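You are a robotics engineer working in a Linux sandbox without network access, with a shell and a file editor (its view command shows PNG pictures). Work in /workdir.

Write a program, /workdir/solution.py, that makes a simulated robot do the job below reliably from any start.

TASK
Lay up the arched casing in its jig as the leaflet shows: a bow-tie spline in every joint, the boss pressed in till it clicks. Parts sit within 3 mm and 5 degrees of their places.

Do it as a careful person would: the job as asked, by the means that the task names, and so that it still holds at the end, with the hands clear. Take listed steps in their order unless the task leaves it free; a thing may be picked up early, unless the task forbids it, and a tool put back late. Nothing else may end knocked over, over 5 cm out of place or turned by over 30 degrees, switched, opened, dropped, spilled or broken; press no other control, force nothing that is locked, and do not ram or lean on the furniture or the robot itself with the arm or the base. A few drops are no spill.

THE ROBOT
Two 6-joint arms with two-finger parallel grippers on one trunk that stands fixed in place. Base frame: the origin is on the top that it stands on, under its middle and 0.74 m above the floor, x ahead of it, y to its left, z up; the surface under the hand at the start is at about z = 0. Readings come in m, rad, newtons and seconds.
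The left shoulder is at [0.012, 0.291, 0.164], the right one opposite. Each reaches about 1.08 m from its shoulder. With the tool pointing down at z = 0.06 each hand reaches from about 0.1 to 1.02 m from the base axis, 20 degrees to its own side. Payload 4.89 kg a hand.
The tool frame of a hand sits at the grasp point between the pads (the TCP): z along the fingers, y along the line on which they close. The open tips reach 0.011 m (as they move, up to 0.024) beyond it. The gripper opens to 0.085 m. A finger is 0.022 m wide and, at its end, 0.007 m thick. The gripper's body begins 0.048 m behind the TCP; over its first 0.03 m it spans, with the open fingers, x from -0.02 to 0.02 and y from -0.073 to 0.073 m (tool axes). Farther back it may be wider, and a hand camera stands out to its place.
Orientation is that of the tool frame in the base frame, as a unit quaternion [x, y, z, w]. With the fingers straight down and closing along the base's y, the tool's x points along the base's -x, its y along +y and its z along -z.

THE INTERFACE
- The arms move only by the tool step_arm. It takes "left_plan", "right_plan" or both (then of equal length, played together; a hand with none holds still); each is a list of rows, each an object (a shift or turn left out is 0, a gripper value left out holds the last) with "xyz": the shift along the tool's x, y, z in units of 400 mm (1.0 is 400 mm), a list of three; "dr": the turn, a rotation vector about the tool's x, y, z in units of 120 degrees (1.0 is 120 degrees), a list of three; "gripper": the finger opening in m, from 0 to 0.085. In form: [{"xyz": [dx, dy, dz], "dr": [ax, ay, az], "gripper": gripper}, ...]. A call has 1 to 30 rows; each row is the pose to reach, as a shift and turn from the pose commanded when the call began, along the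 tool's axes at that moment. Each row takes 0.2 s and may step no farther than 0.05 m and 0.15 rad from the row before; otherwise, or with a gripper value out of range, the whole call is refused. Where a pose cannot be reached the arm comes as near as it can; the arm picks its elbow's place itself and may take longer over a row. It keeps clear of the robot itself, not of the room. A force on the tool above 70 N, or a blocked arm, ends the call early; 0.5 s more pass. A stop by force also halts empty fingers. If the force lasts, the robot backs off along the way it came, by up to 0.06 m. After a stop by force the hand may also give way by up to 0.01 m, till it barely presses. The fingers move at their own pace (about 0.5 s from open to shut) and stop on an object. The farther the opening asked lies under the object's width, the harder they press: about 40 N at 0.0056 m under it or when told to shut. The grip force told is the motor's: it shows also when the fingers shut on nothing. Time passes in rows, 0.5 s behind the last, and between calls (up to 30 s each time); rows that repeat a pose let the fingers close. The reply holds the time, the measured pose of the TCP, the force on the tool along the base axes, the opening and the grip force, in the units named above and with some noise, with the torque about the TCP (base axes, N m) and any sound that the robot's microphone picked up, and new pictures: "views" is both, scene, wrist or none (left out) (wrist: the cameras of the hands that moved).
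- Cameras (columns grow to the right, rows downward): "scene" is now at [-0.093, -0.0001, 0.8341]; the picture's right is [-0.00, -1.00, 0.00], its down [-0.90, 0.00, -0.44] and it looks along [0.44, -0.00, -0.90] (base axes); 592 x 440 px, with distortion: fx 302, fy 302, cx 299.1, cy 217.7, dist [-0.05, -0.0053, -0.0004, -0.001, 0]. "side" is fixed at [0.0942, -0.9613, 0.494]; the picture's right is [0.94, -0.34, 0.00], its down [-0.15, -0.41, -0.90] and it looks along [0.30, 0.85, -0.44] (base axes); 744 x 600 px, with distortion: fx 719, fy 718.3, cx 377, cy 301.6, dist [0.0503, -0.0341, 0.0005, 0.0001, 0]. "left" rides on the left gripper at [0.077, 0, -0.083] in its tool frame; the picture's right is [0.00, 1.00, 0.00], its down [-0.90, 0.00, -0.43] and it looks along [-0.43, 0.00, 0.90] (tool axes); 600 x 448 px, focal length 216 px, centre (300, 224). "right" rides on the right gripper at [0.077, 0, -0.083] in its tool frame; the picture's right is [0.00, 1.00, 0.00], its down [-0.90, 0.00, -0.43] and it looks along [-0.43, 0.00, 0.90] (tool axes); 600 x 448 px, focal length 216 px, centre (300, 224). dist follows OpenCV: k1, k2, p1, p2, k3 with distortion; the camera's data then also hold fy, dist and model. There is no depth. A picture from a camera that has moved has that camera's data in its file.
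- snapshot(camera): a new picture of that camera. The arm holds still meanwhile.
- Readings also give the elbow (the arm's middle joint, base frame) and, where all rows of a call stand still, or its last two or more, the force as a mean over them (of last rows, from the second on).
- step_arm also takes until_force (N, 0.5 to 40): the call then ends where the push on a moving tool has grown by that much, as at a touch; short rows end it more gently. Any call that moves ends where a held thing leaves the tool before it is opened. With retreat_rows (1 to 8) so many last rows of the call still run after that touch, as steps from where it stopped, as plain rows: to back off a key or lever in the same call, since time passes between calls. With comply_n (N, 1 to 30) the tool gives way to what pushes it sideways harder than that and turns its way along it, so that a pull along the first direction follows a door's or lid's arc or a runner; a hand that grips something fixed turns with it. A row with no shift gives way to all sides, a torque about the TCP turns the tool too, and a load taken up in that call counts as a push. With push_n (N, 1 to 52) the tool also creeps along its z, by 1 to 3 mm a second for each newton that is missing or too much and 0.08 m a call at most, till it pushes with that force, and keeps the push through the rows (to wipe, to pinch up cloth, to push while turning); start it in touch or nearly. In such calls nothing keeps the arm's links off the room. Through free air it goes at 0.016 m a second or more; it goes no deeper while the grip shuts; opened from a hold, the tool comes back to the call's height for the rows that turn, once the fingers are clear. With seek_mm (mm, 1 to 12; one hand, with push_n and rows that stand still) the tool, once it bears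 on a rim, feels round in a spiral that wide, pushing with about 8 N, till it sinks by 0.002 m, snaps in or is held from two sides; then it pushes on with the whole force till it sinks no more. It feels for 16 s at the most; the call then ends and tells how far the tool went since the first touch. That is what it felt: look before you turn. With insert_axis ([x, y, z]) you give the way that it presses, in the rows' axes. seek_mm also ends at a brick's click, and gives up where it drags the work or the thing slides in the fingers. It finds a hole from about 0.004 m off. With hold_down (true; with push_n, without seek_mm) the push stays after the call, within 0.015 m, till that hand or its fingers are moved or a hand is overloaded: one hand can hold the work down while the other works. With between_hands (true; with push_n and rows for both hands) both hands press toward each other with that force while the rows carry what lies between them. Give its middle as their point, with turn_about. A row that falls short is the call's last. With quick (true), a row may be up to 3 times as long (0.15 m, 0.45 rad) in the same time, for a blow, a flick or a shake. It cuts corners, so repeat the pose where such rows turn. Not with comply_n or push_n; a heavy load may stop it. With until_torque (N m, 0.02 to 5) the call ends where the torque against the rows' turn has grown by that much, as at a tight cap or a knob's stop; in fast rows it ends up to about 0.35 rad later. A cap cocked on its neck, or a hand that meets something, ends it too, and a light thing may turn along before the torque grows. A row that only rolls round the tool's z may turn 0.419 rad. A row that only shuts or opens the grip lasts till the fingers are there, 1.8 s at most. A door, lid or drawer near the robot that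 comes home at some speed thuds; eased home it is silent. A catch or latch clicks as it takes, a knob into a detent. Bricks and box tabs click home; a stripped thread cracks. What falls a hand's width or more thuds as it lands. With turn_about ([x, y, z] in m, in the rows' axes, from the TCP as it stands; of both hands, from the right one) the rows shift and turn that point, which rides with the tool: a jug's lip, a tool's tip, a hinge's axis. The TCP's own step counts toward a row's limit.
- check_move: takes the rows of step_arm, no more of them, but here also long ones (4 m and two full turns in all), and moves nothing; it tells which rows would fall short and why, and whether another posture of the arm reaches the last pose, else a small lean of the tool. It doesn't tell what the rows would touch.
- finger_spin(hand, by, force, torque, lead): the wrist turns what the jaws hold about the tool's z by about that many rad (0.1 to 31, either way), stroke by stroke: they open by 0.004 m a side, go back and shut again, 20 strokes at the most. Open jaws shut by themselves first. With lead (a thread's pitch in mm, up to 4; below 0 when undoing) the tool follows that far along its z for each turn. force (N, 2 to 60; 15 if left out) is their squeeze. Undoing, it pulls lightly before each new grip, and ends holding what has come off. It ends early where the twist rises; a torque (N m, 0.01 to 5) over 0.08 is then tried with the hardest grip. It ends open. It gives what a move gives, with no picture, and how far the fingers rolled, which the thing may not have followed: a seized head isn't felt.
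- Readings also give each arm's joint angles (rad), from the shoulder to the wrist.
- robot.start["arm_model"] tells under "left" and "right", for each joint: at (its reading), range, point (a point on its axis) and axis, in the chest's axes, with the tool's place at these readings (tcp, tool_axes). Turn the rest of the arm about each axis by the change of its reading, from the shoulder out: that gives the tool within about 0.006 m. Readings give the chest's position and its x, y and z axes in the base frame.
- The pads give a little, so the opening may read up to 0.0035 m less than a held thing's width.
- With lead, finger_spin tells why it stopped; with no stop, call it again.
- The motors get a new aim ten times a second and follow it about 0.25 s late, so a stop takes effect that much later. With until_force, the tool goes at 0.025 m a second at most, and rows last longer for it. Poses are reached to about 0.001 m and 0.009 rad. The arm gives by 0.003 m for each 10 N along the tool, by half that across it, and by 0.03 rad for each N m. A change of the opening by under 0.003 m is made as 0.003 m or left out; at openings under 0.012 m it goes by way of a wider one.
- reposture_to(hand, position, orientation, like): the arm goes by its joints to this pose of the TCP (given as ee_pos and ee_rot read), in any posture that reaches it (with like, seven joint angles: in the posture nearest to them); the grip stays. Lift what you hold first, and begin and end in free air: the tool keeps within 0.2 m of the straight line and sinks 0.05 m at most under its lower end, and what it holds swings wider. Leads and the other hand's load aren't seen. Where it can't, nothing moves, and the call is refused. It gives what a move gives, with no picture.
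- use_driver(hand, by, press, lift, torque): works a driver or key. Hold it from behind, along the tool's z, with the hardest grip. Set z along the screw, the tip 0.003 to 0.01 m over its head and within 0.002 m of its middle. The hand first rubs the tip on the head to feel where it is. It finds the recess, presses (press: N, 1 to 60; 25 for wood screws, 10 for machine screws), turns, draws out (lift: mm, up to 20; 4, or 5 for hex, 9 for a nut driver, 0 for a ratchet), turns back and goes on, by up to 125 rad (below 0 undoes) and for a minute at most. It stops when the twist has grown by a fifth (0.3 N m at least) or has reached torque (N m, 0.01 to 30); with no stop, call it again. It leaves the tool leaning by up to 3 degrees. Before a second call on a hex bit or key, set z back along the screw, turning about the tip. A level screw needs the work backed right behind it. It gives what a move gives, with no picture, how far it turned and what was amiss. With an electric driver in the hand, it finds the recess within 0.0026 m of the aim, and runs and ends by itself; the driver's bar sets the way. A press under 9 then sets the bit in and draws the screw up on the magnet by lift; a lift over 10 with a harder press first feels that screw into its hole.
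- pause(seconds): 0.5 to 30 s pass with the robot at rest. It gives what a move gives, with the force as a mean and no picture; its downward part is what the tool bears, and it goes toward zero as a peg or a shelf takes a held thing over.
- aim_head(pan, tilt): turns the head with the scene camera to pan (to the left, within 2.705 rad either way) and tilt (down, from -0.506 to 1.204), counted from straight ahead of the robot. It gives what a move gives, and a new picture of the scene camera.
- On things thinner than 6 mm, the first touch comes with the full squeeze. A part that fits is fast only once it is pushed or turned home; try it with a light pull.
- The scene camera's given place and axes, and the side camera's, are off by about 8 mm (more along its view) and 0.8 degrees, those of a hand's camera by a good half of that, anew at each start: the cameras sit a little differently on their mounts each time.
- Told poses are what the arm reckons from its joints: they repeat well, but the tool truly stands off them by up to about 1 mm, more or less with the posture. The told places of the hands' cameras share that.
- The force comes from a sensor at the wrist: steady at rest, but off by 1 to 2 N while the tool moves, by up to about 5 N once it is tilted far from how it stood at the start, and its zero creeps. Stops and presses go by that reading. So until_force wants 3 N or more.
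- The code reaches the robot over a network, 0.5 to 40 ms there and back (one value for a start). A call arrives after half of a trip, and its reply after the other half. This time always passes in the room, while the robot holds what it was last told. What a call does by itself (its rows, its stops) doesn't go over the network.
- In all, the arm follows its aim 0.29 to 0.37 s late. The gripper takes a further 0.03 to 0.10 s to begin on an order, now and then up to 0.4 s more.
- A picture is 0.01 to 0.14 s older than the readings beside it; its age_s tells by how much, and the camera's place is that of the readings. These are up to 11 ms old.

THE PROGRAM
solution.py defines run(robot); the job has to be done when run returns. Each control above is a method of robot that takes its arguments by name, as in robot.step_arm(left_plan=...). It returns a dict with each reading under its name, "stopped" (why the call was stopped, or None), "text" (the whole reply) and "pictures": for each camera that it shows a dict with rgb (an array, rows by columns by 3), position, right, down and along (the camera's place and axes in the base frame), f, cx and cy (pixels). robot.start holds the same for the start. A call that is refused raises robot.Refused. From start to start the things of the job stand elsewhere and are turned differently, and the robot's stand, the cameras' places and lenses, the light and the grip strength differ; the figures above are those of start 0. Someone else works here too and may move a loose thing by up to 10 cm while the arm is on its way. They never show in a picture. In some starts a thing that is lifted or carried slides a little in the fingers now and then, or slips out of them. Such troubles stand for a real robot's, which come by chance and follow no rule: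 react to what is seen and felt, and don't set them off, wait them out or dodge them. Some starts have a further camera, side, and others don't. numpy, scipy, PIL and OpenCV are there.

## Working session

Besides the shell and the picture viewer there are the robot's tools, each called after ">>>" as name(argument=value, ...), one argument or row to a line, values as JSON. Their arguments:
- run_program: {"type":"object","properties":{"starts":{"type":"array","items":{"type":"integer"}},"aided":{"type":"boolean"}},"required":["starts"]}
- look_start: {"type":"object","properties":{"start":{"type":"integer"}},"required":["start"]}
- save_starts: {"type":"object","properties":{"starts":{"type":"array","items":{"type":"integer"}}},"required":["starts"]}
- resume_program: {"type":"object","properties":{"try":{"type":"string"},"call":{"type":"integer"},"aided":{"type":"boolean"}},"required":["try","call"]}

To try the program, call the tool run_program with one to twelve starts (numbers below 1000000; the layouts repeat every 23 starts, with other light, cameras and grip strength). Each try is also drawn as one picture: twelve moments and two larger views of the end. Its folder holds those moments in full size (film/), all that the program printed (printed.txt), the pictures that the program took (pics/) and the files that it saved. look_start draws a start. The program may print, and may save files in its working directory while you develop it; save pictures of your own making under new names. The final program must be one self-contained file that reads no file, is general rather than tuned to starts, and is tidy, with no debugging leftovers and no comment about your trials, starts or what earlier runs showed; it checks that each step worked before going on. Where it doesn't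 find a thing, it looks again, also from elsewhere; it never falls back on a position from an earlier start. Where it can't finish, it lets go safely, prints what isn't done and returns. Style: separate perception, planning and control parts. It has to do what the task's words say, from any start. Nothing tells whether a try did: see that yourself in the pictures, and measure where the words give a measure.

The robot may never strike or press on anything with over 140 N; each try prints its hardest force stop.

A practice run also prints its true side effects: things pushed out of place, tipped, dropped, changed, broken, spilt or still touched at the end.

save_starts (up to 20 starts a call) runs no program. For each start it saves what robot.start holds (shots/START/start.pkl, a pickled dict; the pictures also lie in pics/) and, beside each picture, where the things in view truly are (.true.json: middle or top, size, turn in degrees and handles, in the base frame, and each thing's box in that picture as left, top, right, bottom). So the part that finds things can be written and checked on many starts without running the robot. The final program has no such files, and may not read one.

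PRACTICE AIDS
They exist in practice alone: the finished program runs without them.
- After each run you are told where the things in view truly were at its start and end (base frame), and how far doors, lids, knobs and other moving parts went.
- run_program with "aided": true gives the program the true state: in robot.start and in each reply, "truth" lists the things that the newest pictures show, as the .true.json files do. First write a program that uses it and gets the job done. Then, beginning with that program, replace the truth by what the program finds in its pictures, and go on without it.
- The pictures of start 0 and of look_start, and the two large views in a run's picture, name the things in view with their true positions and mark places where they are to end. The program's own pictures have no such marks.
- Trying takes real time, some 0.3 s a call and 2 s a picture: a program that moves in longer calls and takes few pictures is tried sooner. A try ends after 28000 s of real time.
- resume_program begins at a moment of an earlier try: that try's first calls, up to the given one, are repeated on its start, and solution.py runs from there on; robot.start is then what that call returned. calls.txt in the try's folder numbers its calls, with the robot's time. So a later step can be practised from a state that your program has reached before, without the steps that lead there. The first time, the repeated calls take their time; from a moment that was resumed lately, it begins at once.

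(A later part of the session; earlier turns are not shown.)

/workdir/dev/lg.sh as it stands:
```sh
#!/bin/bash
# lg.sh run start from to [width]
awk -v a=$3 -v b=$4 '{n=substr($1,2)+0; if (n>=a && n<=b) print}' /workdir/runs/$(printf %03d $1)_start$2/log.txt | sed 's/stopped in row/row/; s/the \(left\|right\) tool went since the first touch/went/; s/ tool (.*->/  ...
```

>>> run_program(
  starts=[47,49,50,53,54,56,57,58,59,61,62,64],
  aided=false,
)

```text
start 47: the program ran to its end; ended at 547 s after 324 calls; force stops 0; side effects: none; picture: runs/016_start47/film.png
truly, at the start (base frame, m): tapered keystone middle [0.004, -0.264, 0.015], turned -56.0 degrees; reeded impost block middle [0.376, -0.469, 0.011], turned 126.0 degrees; reeded impost block middle [0.507, -0.454, 0.011], turned -120.0 degrees; curved casing segment middle [0.12, 0.055, 0.011], turned -83.0 degrees; curved casing segment middle [0.194, 0.305, 0.011], turned 106.0 degrees; curved casing segment middle [0.245, 0.167, 0.011], turned 5.0 degrees; curved casing segment middle [0.39, 0.262, 0.011], turned -58.0 degrees; bow-tie spline middle [0.209, -0.456, 0.012], turned -164.0 degrees; bow-tie spline middle [0.264, -0.426, 0.012], turned -174.0 degrees; bow-tie spline middle [0.268, -0.595, 0.012], turned 85.0 degrees; bow-tie spline middle [0.12, -0.109, 0.012], turned -160.0 degrees; bow-tie spline middle [0.485, -0.552, 0.012], turned 26.0 degrees; bow-tie spline middle [0.529, -0.379, 0.012], turned -29.0 degrees; round walnut boss middle [0.191, -0.551, 0.01], turned -152.0 degrees; leaflet middle [0.628, -0.114, 0.133], turned -92.0 degrees
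truly, at the end (base frame, m): tapered keystone middle [0.422, -0.13, 0.033], turned -90.0 degrees; reeded impost block middle [0.232, -0.284, 0.029], turned -90.0 degrees; reeded impost block middle [0.233, 0.025, 0.029], turned -90.0 degrees; curved casing segment middle [0.387, -0.056, 0.029], turned -61.0 degrees; curved casing segment middle [0.308, 0.011, 0.029], turned -20.0 degrees; curved casing segment middle [0.307, -0.271, 0.029], turned -160.0 degrees; curved casing segment middle [0.387, -0.204, 0.029], turned -120.0 degrees; bow-tie spline middle [0.408, -0.105, 0.042], turned -171.0 degrees; bow-tie spline middle [0.356, -0.012, 0.042], turned -131.0 degrees; bow-tie spline middle [0.355, -0.248, 0.042], turned -49.0 degrees; bow-tie spline middle [0.255, -0.284, 0.042], turned 90.0 degrees; bow-tie spline middle [0.408, -0.155, 0.042], turned -9.0 degrees; bow-tie spline middle [0.257, 0.025, 0.042], turned -90.0 degrees; round walnut boss middle [0.445, -0.13, 0.05], turned 94.0 degrees
The casing is laid up, and the boss is home.
324 calls 759 s real 32 s cpu

start 49: the program ran to its end; ended at 541 s after 321 calls; force stops 0; side effects: none; picture: runs/016_start49/film.png
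truly, at the start (base frame, m): tapered keystone middle [0.223, -0.397, 0.015], turned -180.0 degrees; reeded impost block middle [0.41, -0.287, 0.011], turned -70.0 degrees; reeded impost block middle [0.55, -0.247, 0.011], turned 107.0 degrees; curved casing segment middle [0.256, 0.36, 0.011], turned -5.0 degrees; curved casing segment middle [0.207, 0.486, 0.011], turned 71.0 degrees; curved casing segment middle [0.392, 0.355, 0.011], turned -90.0 degrees; curved casing segment middle [0.539, 0.481, 0.011], turned 133.0 degrees; bow-tie spline middle [0.15, 0.052, 0.012], turned -173.0 degrees; bow-tie spline middle [0.072, -0.125, 0.012], turned 138.0 degrees; bow-tie spline middle [0.144, -0.202, 0.012], turned 61.0 degrees; bow-tie spline middle [0.22, -0.327, 0.012], turned 93.0 degrees; bow-tie spline middle [0.445, -0.41, 0.012], turned -29.0 degrees; bow-tie spline middle [0.349, -0.188, 0.012], turned 27.0 degrees; round walnut boss middle [0.31, -0.271, 0.01], turned -114.0 degrees; leaflet middle [0.632, 0.121, 0.133], turned -89.0 degrees
truly, at the end (base frame, m): tapered keystone middle [0.422, 0.07, 0.033], turned -90.0 degrees; reeded impost block middle [0.232, 0.224, 0.029], turned -90.0 degrees; reeded impost block middle [0.232, -0.084, 0.029], turned -90.0 degrees; curved casing segment middle [0.308, -0.071, 0.029], turned -160.0 degrees; curved casing segment middle [0.387, 0.144, 0.029], turned -60.0 degrees; curved casing segment middle [0.387, -0.003, 0.029], turned -119.0 degrees; curved casing segment middle [0.308, 0.211, 0.029], turned -20.0 degrees; bow-tie spline middle [0.256, -0.084, 0.042], turned 90.0 degrees; bow-tie spline middle [0.256, 0.224, 0.042], turned 90.0 degrees; bow-tie spline middle [0.409, 0.047, 0.042],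 turned -9.0 degrees; bow-tie spline middle [0.355, 0.187, 0.042], turned 50.0 degrees; bow-tie spline middle [0.408, 0.095, 0.042], turned 10.0 degrees; bow-tie spline middle [0.356, -0.047, 0.042], turned -50.0 degrees; round walnut boss middle [0.445, 0.07, 0.05], turned 136.0 degrees
The casing is laid up, and the boss is home.
321 calls 730 s real 33 s cpu #45 a part is not where it was

start 50: the program ran to its end; ended at 1101 s after 553 calls; force stops 0; side effects: none; picture: runs/016_start50/film.png
truly, at the start (base frame, m): tapered keystone middle [0.391, -0.399, 0.015], turned 71.0 degrees; reeded impost block middle [0.523, -0.464, 0.011], turned -107.0 degrees; reeded impost block middle [0.487, -0.573, 0.011], turned 97.0 degrees; curved casing segment middle [0.361, 0.146, 0.011], turned 0.0 degrees; curved casing segment middle [0.202, 0.214, 0.011], turned -38.0 degrees; curved casing segment middle [0.585, 0.146, 0.011], turned -6.0 degrees; curved casing segment middle [0.441, 0.321, 0.011], turned 33.0 degrees; bow-tie spline middle [0.284, -0.406, 0.012], turned 40.0 degrees; bow-tie spline middle [0.264, -0.543, 0.012], turned -49.0 degrees; bow-tie spline middle [0.424, -0.521, 0.012], turned -34.0 degrees; bow-tie spline middle [0.135, -0.528, 0.012], turned -26.0 degrees; bow-tie spline middle [0.065, -0.257, 0.012], turned -147.0 degrees; bow-tie spline middle [0.286, -0.608, 0.012], turned 22.0 degrees; round walnut boss middle [0.155, -0.271, 0.01], turned 108.0 degrees; leaflet middle [0.608, -0.171, 0.133], turned -92.0 degrees; glued panel middle [0.4, -0.98, 0.07], turned 0.0 degrees
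truly, at the end (base frame, m): tapered keystone middle [0.422, -0.13, 0.033], turned -90.0 degrees; reeded impost block middle [0.232, -0.284, 0.029], turned -90.0 degrees; reeded impost block middle [0.232, 0.024, 0.029], turned -90.0 degrees; curved casing segment middle [0.308, -0.271, 0.029], turned -160.0 degrees; curved casing segment middle [0.387, -0.204, 0.029], turned -119.0 degrees; curved casing segment middle [0.387, -0.056, 0.029], turned -61.0 degrees; curved casing segment middle [0.308, 0.011, 0.029], turned -20.0 degrees; bow-tie spline middle [0.408, -0.154, 0.042], turned -9.0 degrees; bow-tie spline middle [0.408, -0.106, 0.042], turned 10.0 degrees; bow-tie spline middle [0.256, -0.285, 0.042], turned 90.0 degrees; bow-tie spline middle [0.356, -0.013, 0.042], turned -130.0 degrees; bow-tie spline middle [0.256, 0.024, 0.042], turned -90.0 degrees; bow-tie spline middle [0.356, -0.247, 0.042], turned -50.0 degrees; round walnut boss middle [0.445, -0.13, 0.05], turned 0.0 degrees
The casing is laid up, and the boss is home.
553 calls 1209 s real 91 s cpu #47 slip; #111 no keystone was found; #179 no keystone was found; #209 no keystone can be reached; #212 a part is not where it was; #215 a part is not where it was; #221 a part is not where it was; #229 no keystone can be reached; #420 slip

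start 53: the program ran to its end; ended at 580 s after 333 calls; force stops 0; side effects: none; picture: runs/016_start53/film.png
truly, at the start (base frame, m): tapered keystone middle [0.548, -0.241, 0.015], turned -94.0 degrees; reeded impost block middle [0.209, -0.204, 0.011], turned 96.0 degrees; reeded impost block middle [0.254, -0.367, 0.011], turned 88.0 degrees; curved casing segment middle [0.094, 0.238, 0.011], turned 4.0 degrees; curved casing segment middle [0.269, 0.375, 0.011], turned -2.0 degrees; curved casing segment middle [0.531, 0.381, 0.011], turned 168.0 degrees; curved casing segment middle [0.453, 0.509, 0.011], turned -31.0 degrees; bow-tie spline middle [0.106, 0.065, 0.012], turned 133.0 degrees; bow-tie spline middle [0.392, -0.485, 0.012], turned 163.0 degrees; bow-tie spline middle [0.034, -0.282, 0.012], turned 117.0 degrees; bow-tie spline middle [0.088, -0.081, 0.012], turned -35.0 degrees; bow-tie spline middle [0.275, -0.262, 0.012], turned 53.0 degrees; bow-tie spline middle [0.457, -0.293, 0.012], turned -86.0 degrees; round walnut boss middle [0.283, -0.46, 0.01], turned -165.0 degrees; leaflet middle [0.612, 0.094, 0.133], turned -88.0 degrees
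truly, at the end (base frame, m): tapered keystone middle [0.422, 0.071, 0.033], turned -90.0 degrees; reeded impost block middle [0.233, -0.084, 0.029], turned -90.0 degrees; reeded impost block middle [0.232, 0.224, 0.029], turned -90.0 degrees; curved casing segment middle [0.387, 0.144, 0.029], turned -61.0 degrees; curved casing segment middle [0.308, 0.211, 0.029], turned -20.0 degrees; curved casing segment middle [0.387, -0.003, 0.029], turned -119.0 degrees; curved casing segment middle [0.309, -0.07, 0.029], turned -160.0 degrees; bow-tie spline middle [0.356, 0.188, 0.042], turned 50.0 degrees; bow-tie spline middle [0.256, 0.224, 0.042], turned 91.0 degrees; bow-tie spline middle [0.408, 0.095, 0.042], turned 9.0 degrees; bow-tie spline middle [0.257, -0.083, 0.042], turned 90.0 degrees; bow-tie spline middle [0.357, -0.047, 0.042], turned -49.0 degrees; bow-tie spline middle [0.408, 0.046, 0.042], turned 171.0 degrees; round walnut boss middle [0.445, 0.071, 0.05], turned 86.0 degrees
The casing is laid up, and the boss is home.
333 calls 641 s real 32 s cpu

start 54: the program ran to its end; ended at 795 s after 434 calls; force stops 0; side effects: none; picture: runs/016_start54/film.png
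truly, at the start (base frame, m): tapered keystone middle [0.365, -0.347, 0.015], turned -1.0 degrees; reeded impost block middle [0.272, -0.331, 0.011], turned -179.0 degrees; reeded impost block middle [0.473, -0.356, 0.011], turned -97.0 degrees; curved casing segment middle [0.1, 0.293, 0.011], turned 164.0 degrees; curved casing segment middle [0.422, 0.336, 0.011], turned -100.0 degrees; curved casing segment middle [0.533, 0.313, 0.011], turned 97.0 degrees; curved casing segment middle [0.415, 0.49, 0.011], turned -1.0 degrees; bow-tie spline middle [0.201, -0.417, 0.012], turned -129.0 degrees; bow-tie spline middle [0.457, -0.203, 0.012], turned 98.0 degrees; bow-tie spline middle [0.525, -0.285, 0.012], turned 115.0 degrees; bow-tie spline middle [0.129, -0.072, 0.012], turned -92.0 degrees; bow-tie spline middle [0.35, -0.491, 0.012], turned 137.0 degrees; bow-tie spline middle [0.117, -0.213, 0.012], turned 53.0 degrees; round walnut boss middle [0.414, -0.428, 0.01], turned 106.0 degrees; leaflet middle [0.604, 0.005, 0.133], turned -88.0 degrees
truly, at the end (base frame, m): tapered keystone middle [0.422, 0.02, 0.033], turned -90.0 degrees; reeded impost block middle [0.231, 0.174, 0.029], turned -90.0 degrees; reeded impost block middle [0.232, -0.134, 0.029], turned -90.0 degrees; curved casing segment middle [0.387, 0.093, 0.029], turned -61.0 degrees; curved casing segment middle [0.308, -0.121, 0.029], turned -160.0 degrees; curved casing segment middle [0.307, 0.161, 0.029], turned -20.0 degrees; curved casing segment middle [0.387, -0.054, 0.029], turned -119.0 degrees; bow-tie spline middle [0.408, 0.044, 0.042], turned 9.0 degrees; bow-tie spline middle [0.356, 0.137, 0.042], turned 49.0 degrees; bow-tie spline middle [0.356, -0.098, 0.042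], turned -49.0 degrees; bow-tie spline middle [0.256, -0.135, 0.042], turned 90.0 degrees; bow-tie spline middle [0.408, -0.004, 0.042], turned -10.0 degrees; bow-tie spline middle [0.255, 0.174, 0.042], turned 90.0 degrees; round walnut boss middle [0.445, 0.02, 0.05], turned 16.0 degrees
The casing is laid up, and the boss is home.
434 calls 856 s real 46 s cpu #74 slip; #343 slip; #352 a part is not where it was

start 56: the program ran to its end; ended at 605 s after 367 calls; force stops 0; side effects: none; picture: runs/016_start56/film.png
truly, at the start (base frame, m): tapered keystone middle [0.017, -0.151, 0.015], turned -64.0 degrees; reeded impost block middle [0.463, -0.252, 0.011], turned -24.0 degrees; reeded impost block middle [0.141, -0.289, 0.011], turned -112.0 degrees; curved casing segment middle [0.259, 0.4, 0.011], turned 15.0 degrees; curved casing segment middle [0.367, 0.571, 0.011], turned 0.0 degrees; curved casing segment middle [0.585, 0.325, 0.011], turned 171.0 degrees; curved casing segment middle [0.51, 0.43, 0.011], turned -13.0 degrees; bow-tie spline middle [0.367, -0.324, 0.012], turned -82.0 degrees; bow-tie spline middle [0.376, -0.191, 0.012], turned -61.0 degrees; bow-tie spline middle [0.229, -0.216, 0.012], turned -55.0 degrees; bow-tie spline middle [0.124, -0.117, 0.012], turned -6.0 degrees; bow-tie spline middle [0.245, -0.363, 0.012], turned -159.0 degrees; bow-tie spline middle [0.196, -0.431, 0.012], turned -156.0 degrees; round walnut boss middle [0.271, -0.425, 0.01], turned 39.0 degrees; leaflet middle [0.609, 0.037, 0.133], turned -90.0 degrees
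truly, at the end (base frame, m): tapered keystone middle [0.422, 0.069, 0.033], turned -90.0 degrees; reeded impost block middle [0.232, -0.084, 0.029], turned -90.0 degrees; reeded impost block middle [0.231, 0.224, 0.029], turned -90.0 degrees; curved casing segment middle [0.307, 0.211, 0.029], turned -20.0 degrees; curved casing segment middle [0.387, -0.004, 0.029], turned -119.0 degrees; curved casing segment middle [0.387, 0.143, 0.029], turned -61.0 degrees; curved casing segment middle [0.308, -0.071, 0.029], turned -160.0 degrees; bow-tie spline middle [0.408, 0.045, 0.042], turned 171.0 degrees; bow-tie spline middle [0.257, -0.084, 0.042], turned 90.0 degrees; bow-tie spline middle [0.356, -0.047, 0.042], turned 130.0 degrees; bow-tie spline middle [0.408, 0.094, 0.042], turned 9.0 degrees; bow-tie spline middle [0.255, 0.224, 0.042], turned -90.0 degrees; bow-tie spline middle [0.357, 0.187, 0.042], turned -130.0 degrees; round walnut boss middle [0.445, 0.069, 0.05], turned -57.0 degrees
The casing is laid up, and the boss is home.
367 calls 592 s real 36 s cpu #193 slip; #241 slip

start 57: the program ran to its end; ended at 578 s after 332 calls; force stops 0; side effects: none; picture: runs/016_start57/film.png
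truly, at the start (base frame, m): tapered keystone middle [0.434, -0.467, 0.015], turned -150.0 degrees; reeded impost block middle [0.652, -0.363, 0.011], turned -67.0 degrees; reeded impost block middle [0.323, -0.557, 0.011], turned 47.0 degrees; curved casing segment middle [0.149, 0.178, 0.011], turned 66.0 degrees; curved casing segment middle [0.189, 0.362, 0.011], turned -87.0 degrees; curved casing segment middle [0.421, 0.277, 0.011], turned 176.0 degrees; curved casing segment middle [0.454, 0.454, 0.011], turned 47.0 degrees; bow-tie spline middle [0.39, -0.324, 0.012], turned 120.0 degrees; bow-tie spline middle [0.132, -0.008, 0.012], turned 113.0 degrees; bow-tie spline middle [0.524, -0.317, 0.012], turned -130.0 degrees; bow-tie spline middle [0.357, -0.396, 0.012], turned 178.0 degrees; bow-tie spline middle [0.195, -0.501, 0.012], turned -122.0 degrees; bow-tie spline middle [0.27, -0.373, 0.012], turned 80.0 degrees; leaflet middle [0.615, -0.039, 0.133], turned -84.0 degrees
truly, at the end (base frame, m): tapered keystone middle [0.422, -0.03, 0.033], turned -90.0 degrees; reeded impost block middle [0.232, -0.184, 0.029], turned -90.0 degrees; reeded impost block middle [0.231, 0.124, 0.029], turned -90.0 degrees; curved casing segment middle [0.387, -0.104, 0.029], turned -119.0 degrees; curved casing segment middle [0.387, 0.043, 0.029], turned -60.0 degrees; curved casing segment middle [0.308, -0.171, 0.029], turned -160.0 degrees; curved casing segment middle [0.308, 0.11, 0.029], turned -20.0 degrees; bow-tie spline middle [0.257, -0.184, 0.042], turned -90.0 degrees; bow-tie spline middle [0.256, 0.124, 0.042], turned 89.0 degrees; bow-tie spline middle [0.408, -0.054, 0.042], turned 171.0 degrees; bow-tie spline middle [0.357, -0.147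, 0.042], turned 131.0 degrees; bow-tie spline middle [0.408, -0.005, 0.042], turned -171.0 degrees; bow-tie spline middle [0.356, 0.087, 0.042], turned 50.0 degrees; round walnut boss middle [0.445, -0.03, 0.05], turned 138.0 degrees
The casing is laid up, and the boss is home.
332 calls 563 s real 30 s cpu

start 58: the program ran to its end; ended at 603 s after 330 calls; force stops 0; side effects: none; picture: runs/016_start58/film.png
truly, at the start (base frame, m): tapered keystone middle [0.157, -0.262, 0.015], turned 131.0 degrees; reeded impost block middle [0.306, -0.563, 0.011], turned -65.0 degrees; reeded impost block middle [0.53, -0.393, 0.011], turned -84.0 degrees; curved casing segment middle [0.04, 0.169, 0.011], turned -172.0 degrees; curved casing segment middle [0.203, 0.33, 0.011], turned 76.0 degrees; curved casing segment middle [0.405, 0.266, 0.011], turned -31.0 degrees; curved casing segment middle [0.545, 0.37, 0.011], turned 102.0 degrees; bow-tie spline middle [0.273, -0.33, 0.012], turned 13.0 degrees; bow-tie spline middle [0.43, -0.314, 0.012], turned 135.0 degrees; bow-tie spline middle [0.623, -0.36, 0.012], turned -32.0 degrees; bow-tie spline middle [0.324, -0.405, 0.012], turned 57.0 degrees; bow-tie spline middle [0.259, -0.44, 0.012], turned 173.0 degrees; bow-tie spline middle [0.539, -0.257, 0.012], turned 122.0 degrees; round walnut boss middle [0.354, -0.312, 0.01], turned -62.0 degrees; leaflet middle [0.603, 0.005, 0.133], turned -89.0 degrees
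truly, at the end (base frame, m): tapered keystone middle [0.422, -0.03, 0.033], turned -90.0 degrees; reeded impost block middle [0.232, 0.124, 0.029], turned -90.0 degrees; reeded impost block middle [0.232, -0.184, 0.029], turned -90.0 degrees; curved casing segment middle [0.308, -0.171, 0.029], turned -160.0 degrees; curved casing segment middle [0.387, 0.043, 0.029], turned -61.0 degrees; curved casing segment middle [0.387, -0.104, 0.029], turned -119.0 degrees; curved casing segment middle [0.308, 0.11, 0.029], turned -20.0 degrees; bow-tie spline middle [0.257, 0.124, 0.042], turned 90.0 degrees; bow-tie spline middle [0.257, -0.184, 0.042], turned -90.0 degrees; bow-tie spline middle [0.408, -0.055, 0.042], turned 171.0 degrees; bow-tie spline middle [0.356, -0.148, 0.042], turned -50.0 degrees; bow-tie spline middle [0.357, 0.086, 0.042], turned 50.0 degrees; bow-tie spline middle [0.408, -0.006, 0.042], turned 9.0 degrees; round walnut boss middle [0.445, -0.03, 0.05], turned -175.0 degrees
The casing is laid up, and the boss is home.
330 calls 640 s real 32 s cpu #70 the fingers did not shut on the part

start 59: the program ran to its end; ended at 4388 s after 1646 calls; force stops 0; side effects: none; picture: runs/016_start59/film.png
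truly, at the start (base frame, m): tapered keystone middle [0.348, -0.363, 0.015], turned 145.0 degrees; reeded impost block middle [0.235, -0.442, 0.011], turned 2.0 degrees; reeded impost block middle [0.617, -0.39, 0.011], turned -16.0 degrees; curved casing segment middle [0.276, 0.254, 0.011], turned 32.0 degrees; curved casing segment middle [0.205, 0.371, 0.011], turned -171.0 degrees; curved casing segment middle [0.443, 0.204, 0.011], turned -10.0 degrees; curved casing segment middle [0.452, 0.328, 0.011], turned -9.0 degrees; bow-tie spline middle [0.114, -0.165, 0.012], turned -100.0 degrees; bow-tie spline middle [0.26, -0.506, 0.012], turned -12.0 degrees; bow-tie spline middle [0.177, -0.354, 0.012], turned 76.0 degrees; bow-tie spline middle [0.434, -0.414, 0.012], turned -165.0 degrees; bow-tie spline middle [0.35, -0.576, 0.012], turned 126.0 degrees; bow-tie spline middle [0.233, -0.358, 0.012], turned 85.0 degrees; round walnut boss middle [0.137, -0.564, 0.01], turned 175.0 degrees; glued panel middle [0.4, -0.93, 0.07], turned 0.0 degrees; leaflet middle [0.622, -0.066, 0.133], turned -90.0 degrees
truly, at the end (base frame, m): tapered keystone middle [0.422, -0.08, 0.033], turned -90.0 degrees; reeded impost block middle [0.232, 0.074, 0.029], turned -90.0 degrees; reeded impost block middle [0.232, -0.234, 0.029], turned -90.0 degrees; curved casing segment middle [0.309, -0.221, 0.029], turned -160.0 degrees; curved casing segment middle [0.387, -0.153, 0.029], turned -119.0 degrees; curved casing segment middle [0.308, 0.061, 0.029], turned -20.0 degrees; curved casing segment middle [0.418, 0.307, 0.03], turned -54.0 degrees; bow-tie spline middle [0.114, -0.165, 0.012], turned -100.0 degrees; bow-tie spline middle [0.26, -0.506, 0.012],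 turned -12.0 degrees; bow-tie spline middle [0.177, -0.354, 0.012], turned 76.0 degrees; bow-tie spline middle [0.434, -0.414, 0.012], turned -165.0 degrees; bow-tie spline middle [0.35, -0.576, 0.012], turned 126.0 degrees; bow-tie spline middle [0.233, -0.358, 0.012], turned 85.0 degrees; round walnut boss middle [0.137, -0.564, 0.01], turned 175.0 degrees
Stopped: at the upper left segment, no segment was found.
Not done: upper left segment, bottom right spline, middle right spline, top right spline, bottom left spline, middle left spline, top left spline, boss.
1646 calls 3712 s real 658 s cpu #87 slip; #137 slip; #147 slip; #158 slip; #418 no segment was found; #483 no segment was found; #512 a part is not where it was; #579 no segment was found; #643 no segment was found; #707 no segment was found; #774 no segment was found; #838 no segment was found; #910 no segment was found; #973 no segment was found; #1043 no segment was found; #1109 no segment was found; #1177 no segment was foun

start 61: the program ran to its end; ended at 620 s after 352 calls; force stops 0; side effects: none; picture: runs/016_start61/film.png
truly, at the start (base frame, m): tapered keystone middle [0.136, -0.252, 0.015], turned -85.0 degrees; reeded impost block middle [0.539, -0.35, 0.011], turned -70.0 degrees; reeded impost block middle [0.296, -0.266, 0.011], turned -102.0 degrees; curved casing segment middle [0.238, 0.335, 0.011], turned 18.0 degrees; curved casing segment middle [0.35, 0.514, 0.011], turned -146.0 degrees; curved casing segment middle [0.401, 0.297, 0.011], turned -4.0 degrees; curved casing segment middle [0.581, 0.39, 0.011], turned 115.0 degrees; bow-tie spline middle [0.229, -0.498, 0.012], turned -81.0 degrees; bow-tie spline middle [0.371, -0.528, 0.012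], turned 93.0 degrees; bow-tie spline middle [0.385, -0.328, 0.012], turned -37.0 degrees; bow-tie spline middle [0.417, -0.209, 0.012], turned -127.0 degrees; bow-tie spline middle [0.31, -0.423, 0.012], turned -21.0 degrees; bow-tie spline middle [0.468, -0.325, 0.012], turned -139.0 degrees; round walnut boss middle [0.428, -0.501, 0.01], turned 88.0 degrees; leaflet middle [0.628, 0.021, 0.133], turned -92.0 degrees
truly, at the end (base frame, m): tapered keystone middle [0.422, 0.02, 0.033], turned -90.0 degrees; reeded impost block middle [0.231, 0.174, 0.029], turned -90.0 degrees; reeded impost block middle [0.232, -0.134, 0.029], turned -90.0 degrees; curved casing segment middle [0.387, 0.094, 0.029], turned -60.0 degrees; curved casing segment middle [0.307, 0.161, 0.029], turned -20.0 degrees; curved casing segment middle [0.308, -0.121, 0.029], turned -160.0 degrees; curved casing segment middle [0.387, -0.054, 0.029], turned -119.0 degrees; bow-tie spline middle [0.408, 0.045, 0.042], turned -171.0 degrees; bow-tie spline middle [0.408, -0.004, 0.042], turned -10.0 degrees; bow-tie spline middle [0.256, -0.134, 0.042], turned 90.0 degrees; bow-tie spline middle [0.355, 0.137, 0.042], turned -130.0 degrees; bow-tie spline middle [0.255, 0.174, 0.042], turned -90.0 degrees; bow-tie spline middle [0.356, -0.097, 0.042], turned 130.0 degrees; round walnut boss middle [0.445, 0.02, 0.05], turned 5.0 degrees
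The casing is laid up, and the boss is home.
352 calls 618 s real 43 s cpu #83 slip; #260 there is no room for the fingers

start 62: the program ran to its end; ended at 582 s after 342 calls; force stops 0; side effects: none; picture: runs/016_start62/film.png
truly, at the start (base frame, m): tapered keystone middle [0.343, -0.471, 0.015], turned 104.0 degrees; reeded impost block middle [0.383, -0.238, 0.011], turned 54.0 degrees; reeded impost block middle [0.621, -0.238, 0.011], turned 70.0 degrees; curved casing segment middle [0.206, 0.374, 0.011], turned 1.0 degrees; curved casing segment middle [0.235, 0.544, 0.011], turned 138.0 degrees; curved casing segment middle [0.482, 0.371, 0.011], turned -130.0 degrees; curved casing segment middle [0.455, 0.524, 0.011], turned -114.0 degrees; bow-tie spline middle [0.248, -0.238, 0.012], turned 37.0 degrees; bow-tie spline middle [0.116, -0.298, 0.012], turned 153.0 degrees; bow-tie spline middle [0.478, -0.301, 0.012], turned 82.0 degrees; bow-tie spline middle [0.125, 0.006, 0.012], turned -154.0 degrees; bow-tie spline middle [0.279, -0.348, 0.012], turned 180.0 degrees; bow-tie spline middle [0.45, -0.42, 0.012], turned 105.0 degrees; round walnut boss middle [0.364, -0.321, 0.01], turned -54.0 degrees; leaflet middle [0.606, 0.057, 0.133], turned -94.0 degrees
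truly, at the end (base frame, m): tapered keystone middle [0.422, 0.07, 0.033], turned -90.0 degrees; reeded impost block middle [0.232, -0.084, 0.029], turned -90.0 degrees; reeded impost block middle [0.232, 0.224, 0.029], turned -90.0 degrees; curved casing segment middle [0.308, -0.071, 0.029], turned -160.0 degrees; curved casing segment middle [0.387, 0.144, 0.029], turned -61.0 degrees; curved casing segment middle [0.387, -0.004, 0.029], turned -120.0 degrees; curved casing segment middle [0.308, 0.211, 0.029], turned -20.0 degrees; bow-tie spline middle [0.256, -0.085, 0.042], turned -90.0 degrees; bow-tie spline middle [0.408, 0.094, 0.042], turned -170.0 degrees; bow-tie spline middle [0.408, 0.045, 0.042], turned -10.0 degrees; bow-tie spline middle [0.256, 0.224, 0.042], turned -90.0 degrees; bow-tie spline middle [0.356, -0.047, 0.042], turned 130.0 degrees; bow-tie spline middle [0.356, 0.187, 0.042], turned 50.0 degrees; round walnut boss middle [0.445, 0.07, 0.05], turned -152.0 degrees
The casing is laid up, and the boss is home.
342 calls 570 s real 33 s cpu #218 slip; #269 slip

start 64: the program ran to its end; ended at 524 s after 316 calls; force stops 0; side effects: none; picture: runs/016_start64/film.png
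truly, at the start (base frame, m): tapered keystone middle [0.547, -0.431, 0.015], turned 137.0 degrees; reeded impost block middle [0.391, -0.643, 0.011], turned 174.0 degrees; reeded impost block middle [0.485, -0.597, 0.011], turned 4.0 degrees; curved casing segment middle [0.258, 0.189, 0.011], turned -58.0 degrees; curved casing segment middle [0.118, 0.177, 0.011], turned 43.0 degrees; curved casing segment middle [0.398, 0.158, 0.011], turned 0.0 degrees; curved casing segment middle [0.384, 0.349, 0.011], turned -61.0 degrees; bow-tie spline middle [0.142, -0.151, 0.012], turned -120.0 degrees; bow-tie spline middle [0.234, -0.476, 0.012], turned -131.0 degrees; bow-tie spline middle [0.285, -0.413, 0.012], turned 145.0 degrees; bow-tie spline middle [0.082, -0.229, 0.012], turned 136.0 degrees; bow-tie spline middle [0.391, -0.389, 0.012], turned 140.0 degrees; bow-tie spline middle [0.334, -0.503, 0.012], turned 152.0 degrees; round walnut boss middle [0.044, -0.567, 0.01], turned -7.0 degrees; leaflet middle [0.626, -0.023, 0.133], turned -88.0 degrees
truly, at the end (base frame, m): tapered keystone middle [0.422, -0.13, 0.033], turned -90.0 degrees; reeded impost block middle [0.232, 0.024, 0.029], turned -90.0 degrees; reeded impost block middle [0.232, -0.284, 0.029], turned -90.0 degrees; curved casing segment middle [0.308, -0.271, 0.029], turned -160.0 degrees; curved casing segment middle [0.308, 0.011, 0.029], turned -20.0 degrees; curved casing segment middle [0.387, -0.203, 0.029], turned -119.0 degrees; curved casing segment middle [0.387, -0.056, 0.029], turned -60.0 degrees; bow-tie spline middle [0.256, -0.284, 0.042], turned 90.0 degrees; bow-tie spline middle [0.408, -0.106, 0.042], turned 9.0 degrees; bow-tie spline middle [0.256, 0.025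, 0.042], turned 90.0 degrees; bow-tie spline middle [0.355, -0.013, 0.042], turned 50.0 degrees; bow-tie spline middle [0.355, -0.247, 0.042], turned -49.0 degrees; bow-tie spline middle [0.408, -0.154, 0.042], turned -10.0 degrees; round walnut boss middle [0.445, -0.13, 0.05], turned -120.0 degrees
The casing is laid up, and the boss is home.
316 calls 731 s real 32 s cpu #47 a part is not where it was
```

```bash
cd /workdir; ls; ls src dev; wc -l src/*.py; cd dev; ./lg.sh 16 59 125 200 220
```

```text
build.sh
dev
pics
runs
sab.sh
shots
solution.py
src
start0
view
dev:
avg.py
calls.py
col.py
collect.py
data
drops.py
ds.py
edit.py
epi.py
fitjig.py
fitparts.py
geo.py
grab.py
hist.py
jigfit.pkl
jigs.pkl
layouts.py
lg.sh
lib0.py
lib1.py
lk.py
mounts.pkl
near.py
ortho.py
ov.py
pic.py
probe.py
probefit.py
rec.py
replay.py
slides.py
sol.py
src_v10
src_v11
src_v12
src_v13
stick.py
t2.py
t_bias.py
t_boss.py
t_calib.py
t_fitedges.py
t_fitmodel.py
t_hold.py
t_hold2.py
t_margin.py
t_onjig.py
t_parts.py
t_plan.py
t_ref.py
t_ref2.py
t_scene.py
t_stray.py
t_stray2.py
t_upset.py
t_upset2.py
t_upset3.py
t_wedge.py
truth.py

src:
10_shapes.py
20_robot.py
30_vision.py
40_world.py
50_plan.py
60_control.py
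70_job.py
90_dev.py
   369 src/10_shapes.py
   108 src/20_robot.py
   367 src/30_vision.py
   284 src/40_world.py
   412 src/50_plan.py
    86 src/60_control.py
   468 src/70_job.py
    99 src/90_dev.py
  2193 total
#127 inspect lower right segment [-0.2 0.2 -0.8]mm [0.1 0.2 0.3]deg True
#127 == upper right segment t=248.4
#127 SEAT segment (444.1,207.6,-0.0 yaw-9.5 tilt0.0) left w0.0525 cost 0.0 lean 0 -> (390.4,-155.3,18.0 yaw-119.3 tilt0.0)
#131 look left 10 known, lacking [] strays 0
#136 step_arm {} ['row 5 (left hand): the held thing left the tool'] [0.4593, 0.1122, 0.094] [-0.1, -0.8, 0.4] 0.0
#136 TRAVEL FAILED
#137 SETBACK a part slipped out of the fingers
#137 FIND MISSING ['segment'] [0.5 0.1 0.1]
#139 look left 10 known, lacking [] strays 0
#139 SEAT segment (452.3,331.9,-0.0 yaw-8.7 tilt0.0) left w0.0525 cost 0.0 lean 0 -> (390.4,-155.3,18.0 yaw-119.3 tilt0.0)
#142 look left 10 known, lacking [] strays 0
#146 step_arm {} ['row 5 (left hand): the held thing left the tool'] [0.4524, 0.3313, 0.0892] [0.0, -0.9, 0.7] 0.0008
#147 SETBACK a part slipped out of the fingers
#147 FIND MISSING ['segment'] [0.5 0.3 0.1]
#149 look left 10 known, lacking [] strays 0
#149 SEAT segment (447.5,329.4,-0.0 yaw3.0 tilt0.0) left w0.0525 cost 0.0 lean 0 -> (390.4,-155.3,18.0 yaw-119.3 tilt0.0)
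#152 look left 10 known, lacking [] strays 0
#157 step_arm {} ['row 5 (left hand): the held thing left the tool'] [0.4055, 0.2527, 0.1098] [0.7, -0.9, 0.6] 0.0
#157 TRAVEL FAILED
#158 SETBACK a part slipped out of the fingers
#158 FIND MISSING ['segment'] [0.4 0.3 0.1]
#160 look left 9 known, lacking ['segment'] strays 1
#162 look left 9 known, lacking ['segment'] strays 1
#162 on jig segment: False
#169 look right 9 known, lacking ['segment'] strays 1
#172 look right 9 known, lacking ['segment'] strays 0
#175 look right 9 known, lacking ['segment'] strays 0
#177 look right 9 known, lacking ['segment'] strays 0
#181 look right 11 known, lacking ['segment'] strays 0
#183 look right 11 known, lacking ['segment'] strays 0
#185 look right 11 known, lacking ['segment'] strays 0
#185 on jig segment: False
#187 look right 11 known, lacking ['segment'] strays 0
#189 look right 11 known, lacking ['segment'] strays 0
#189 on jig segment: False
#191 look right 11 known, lacking ['segment'] strays 0
#193 look right 11 known, lacking ['segment'] strays 0
#193 on jig segment: False
#195 look right 11 known, lacking ['segment'] strays 0
#197 look right 11 known, lacking ['segment'] strays 0
#197 on jig segment: False
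#200 look right 11 known, lacking ['segment'] strays 0
```

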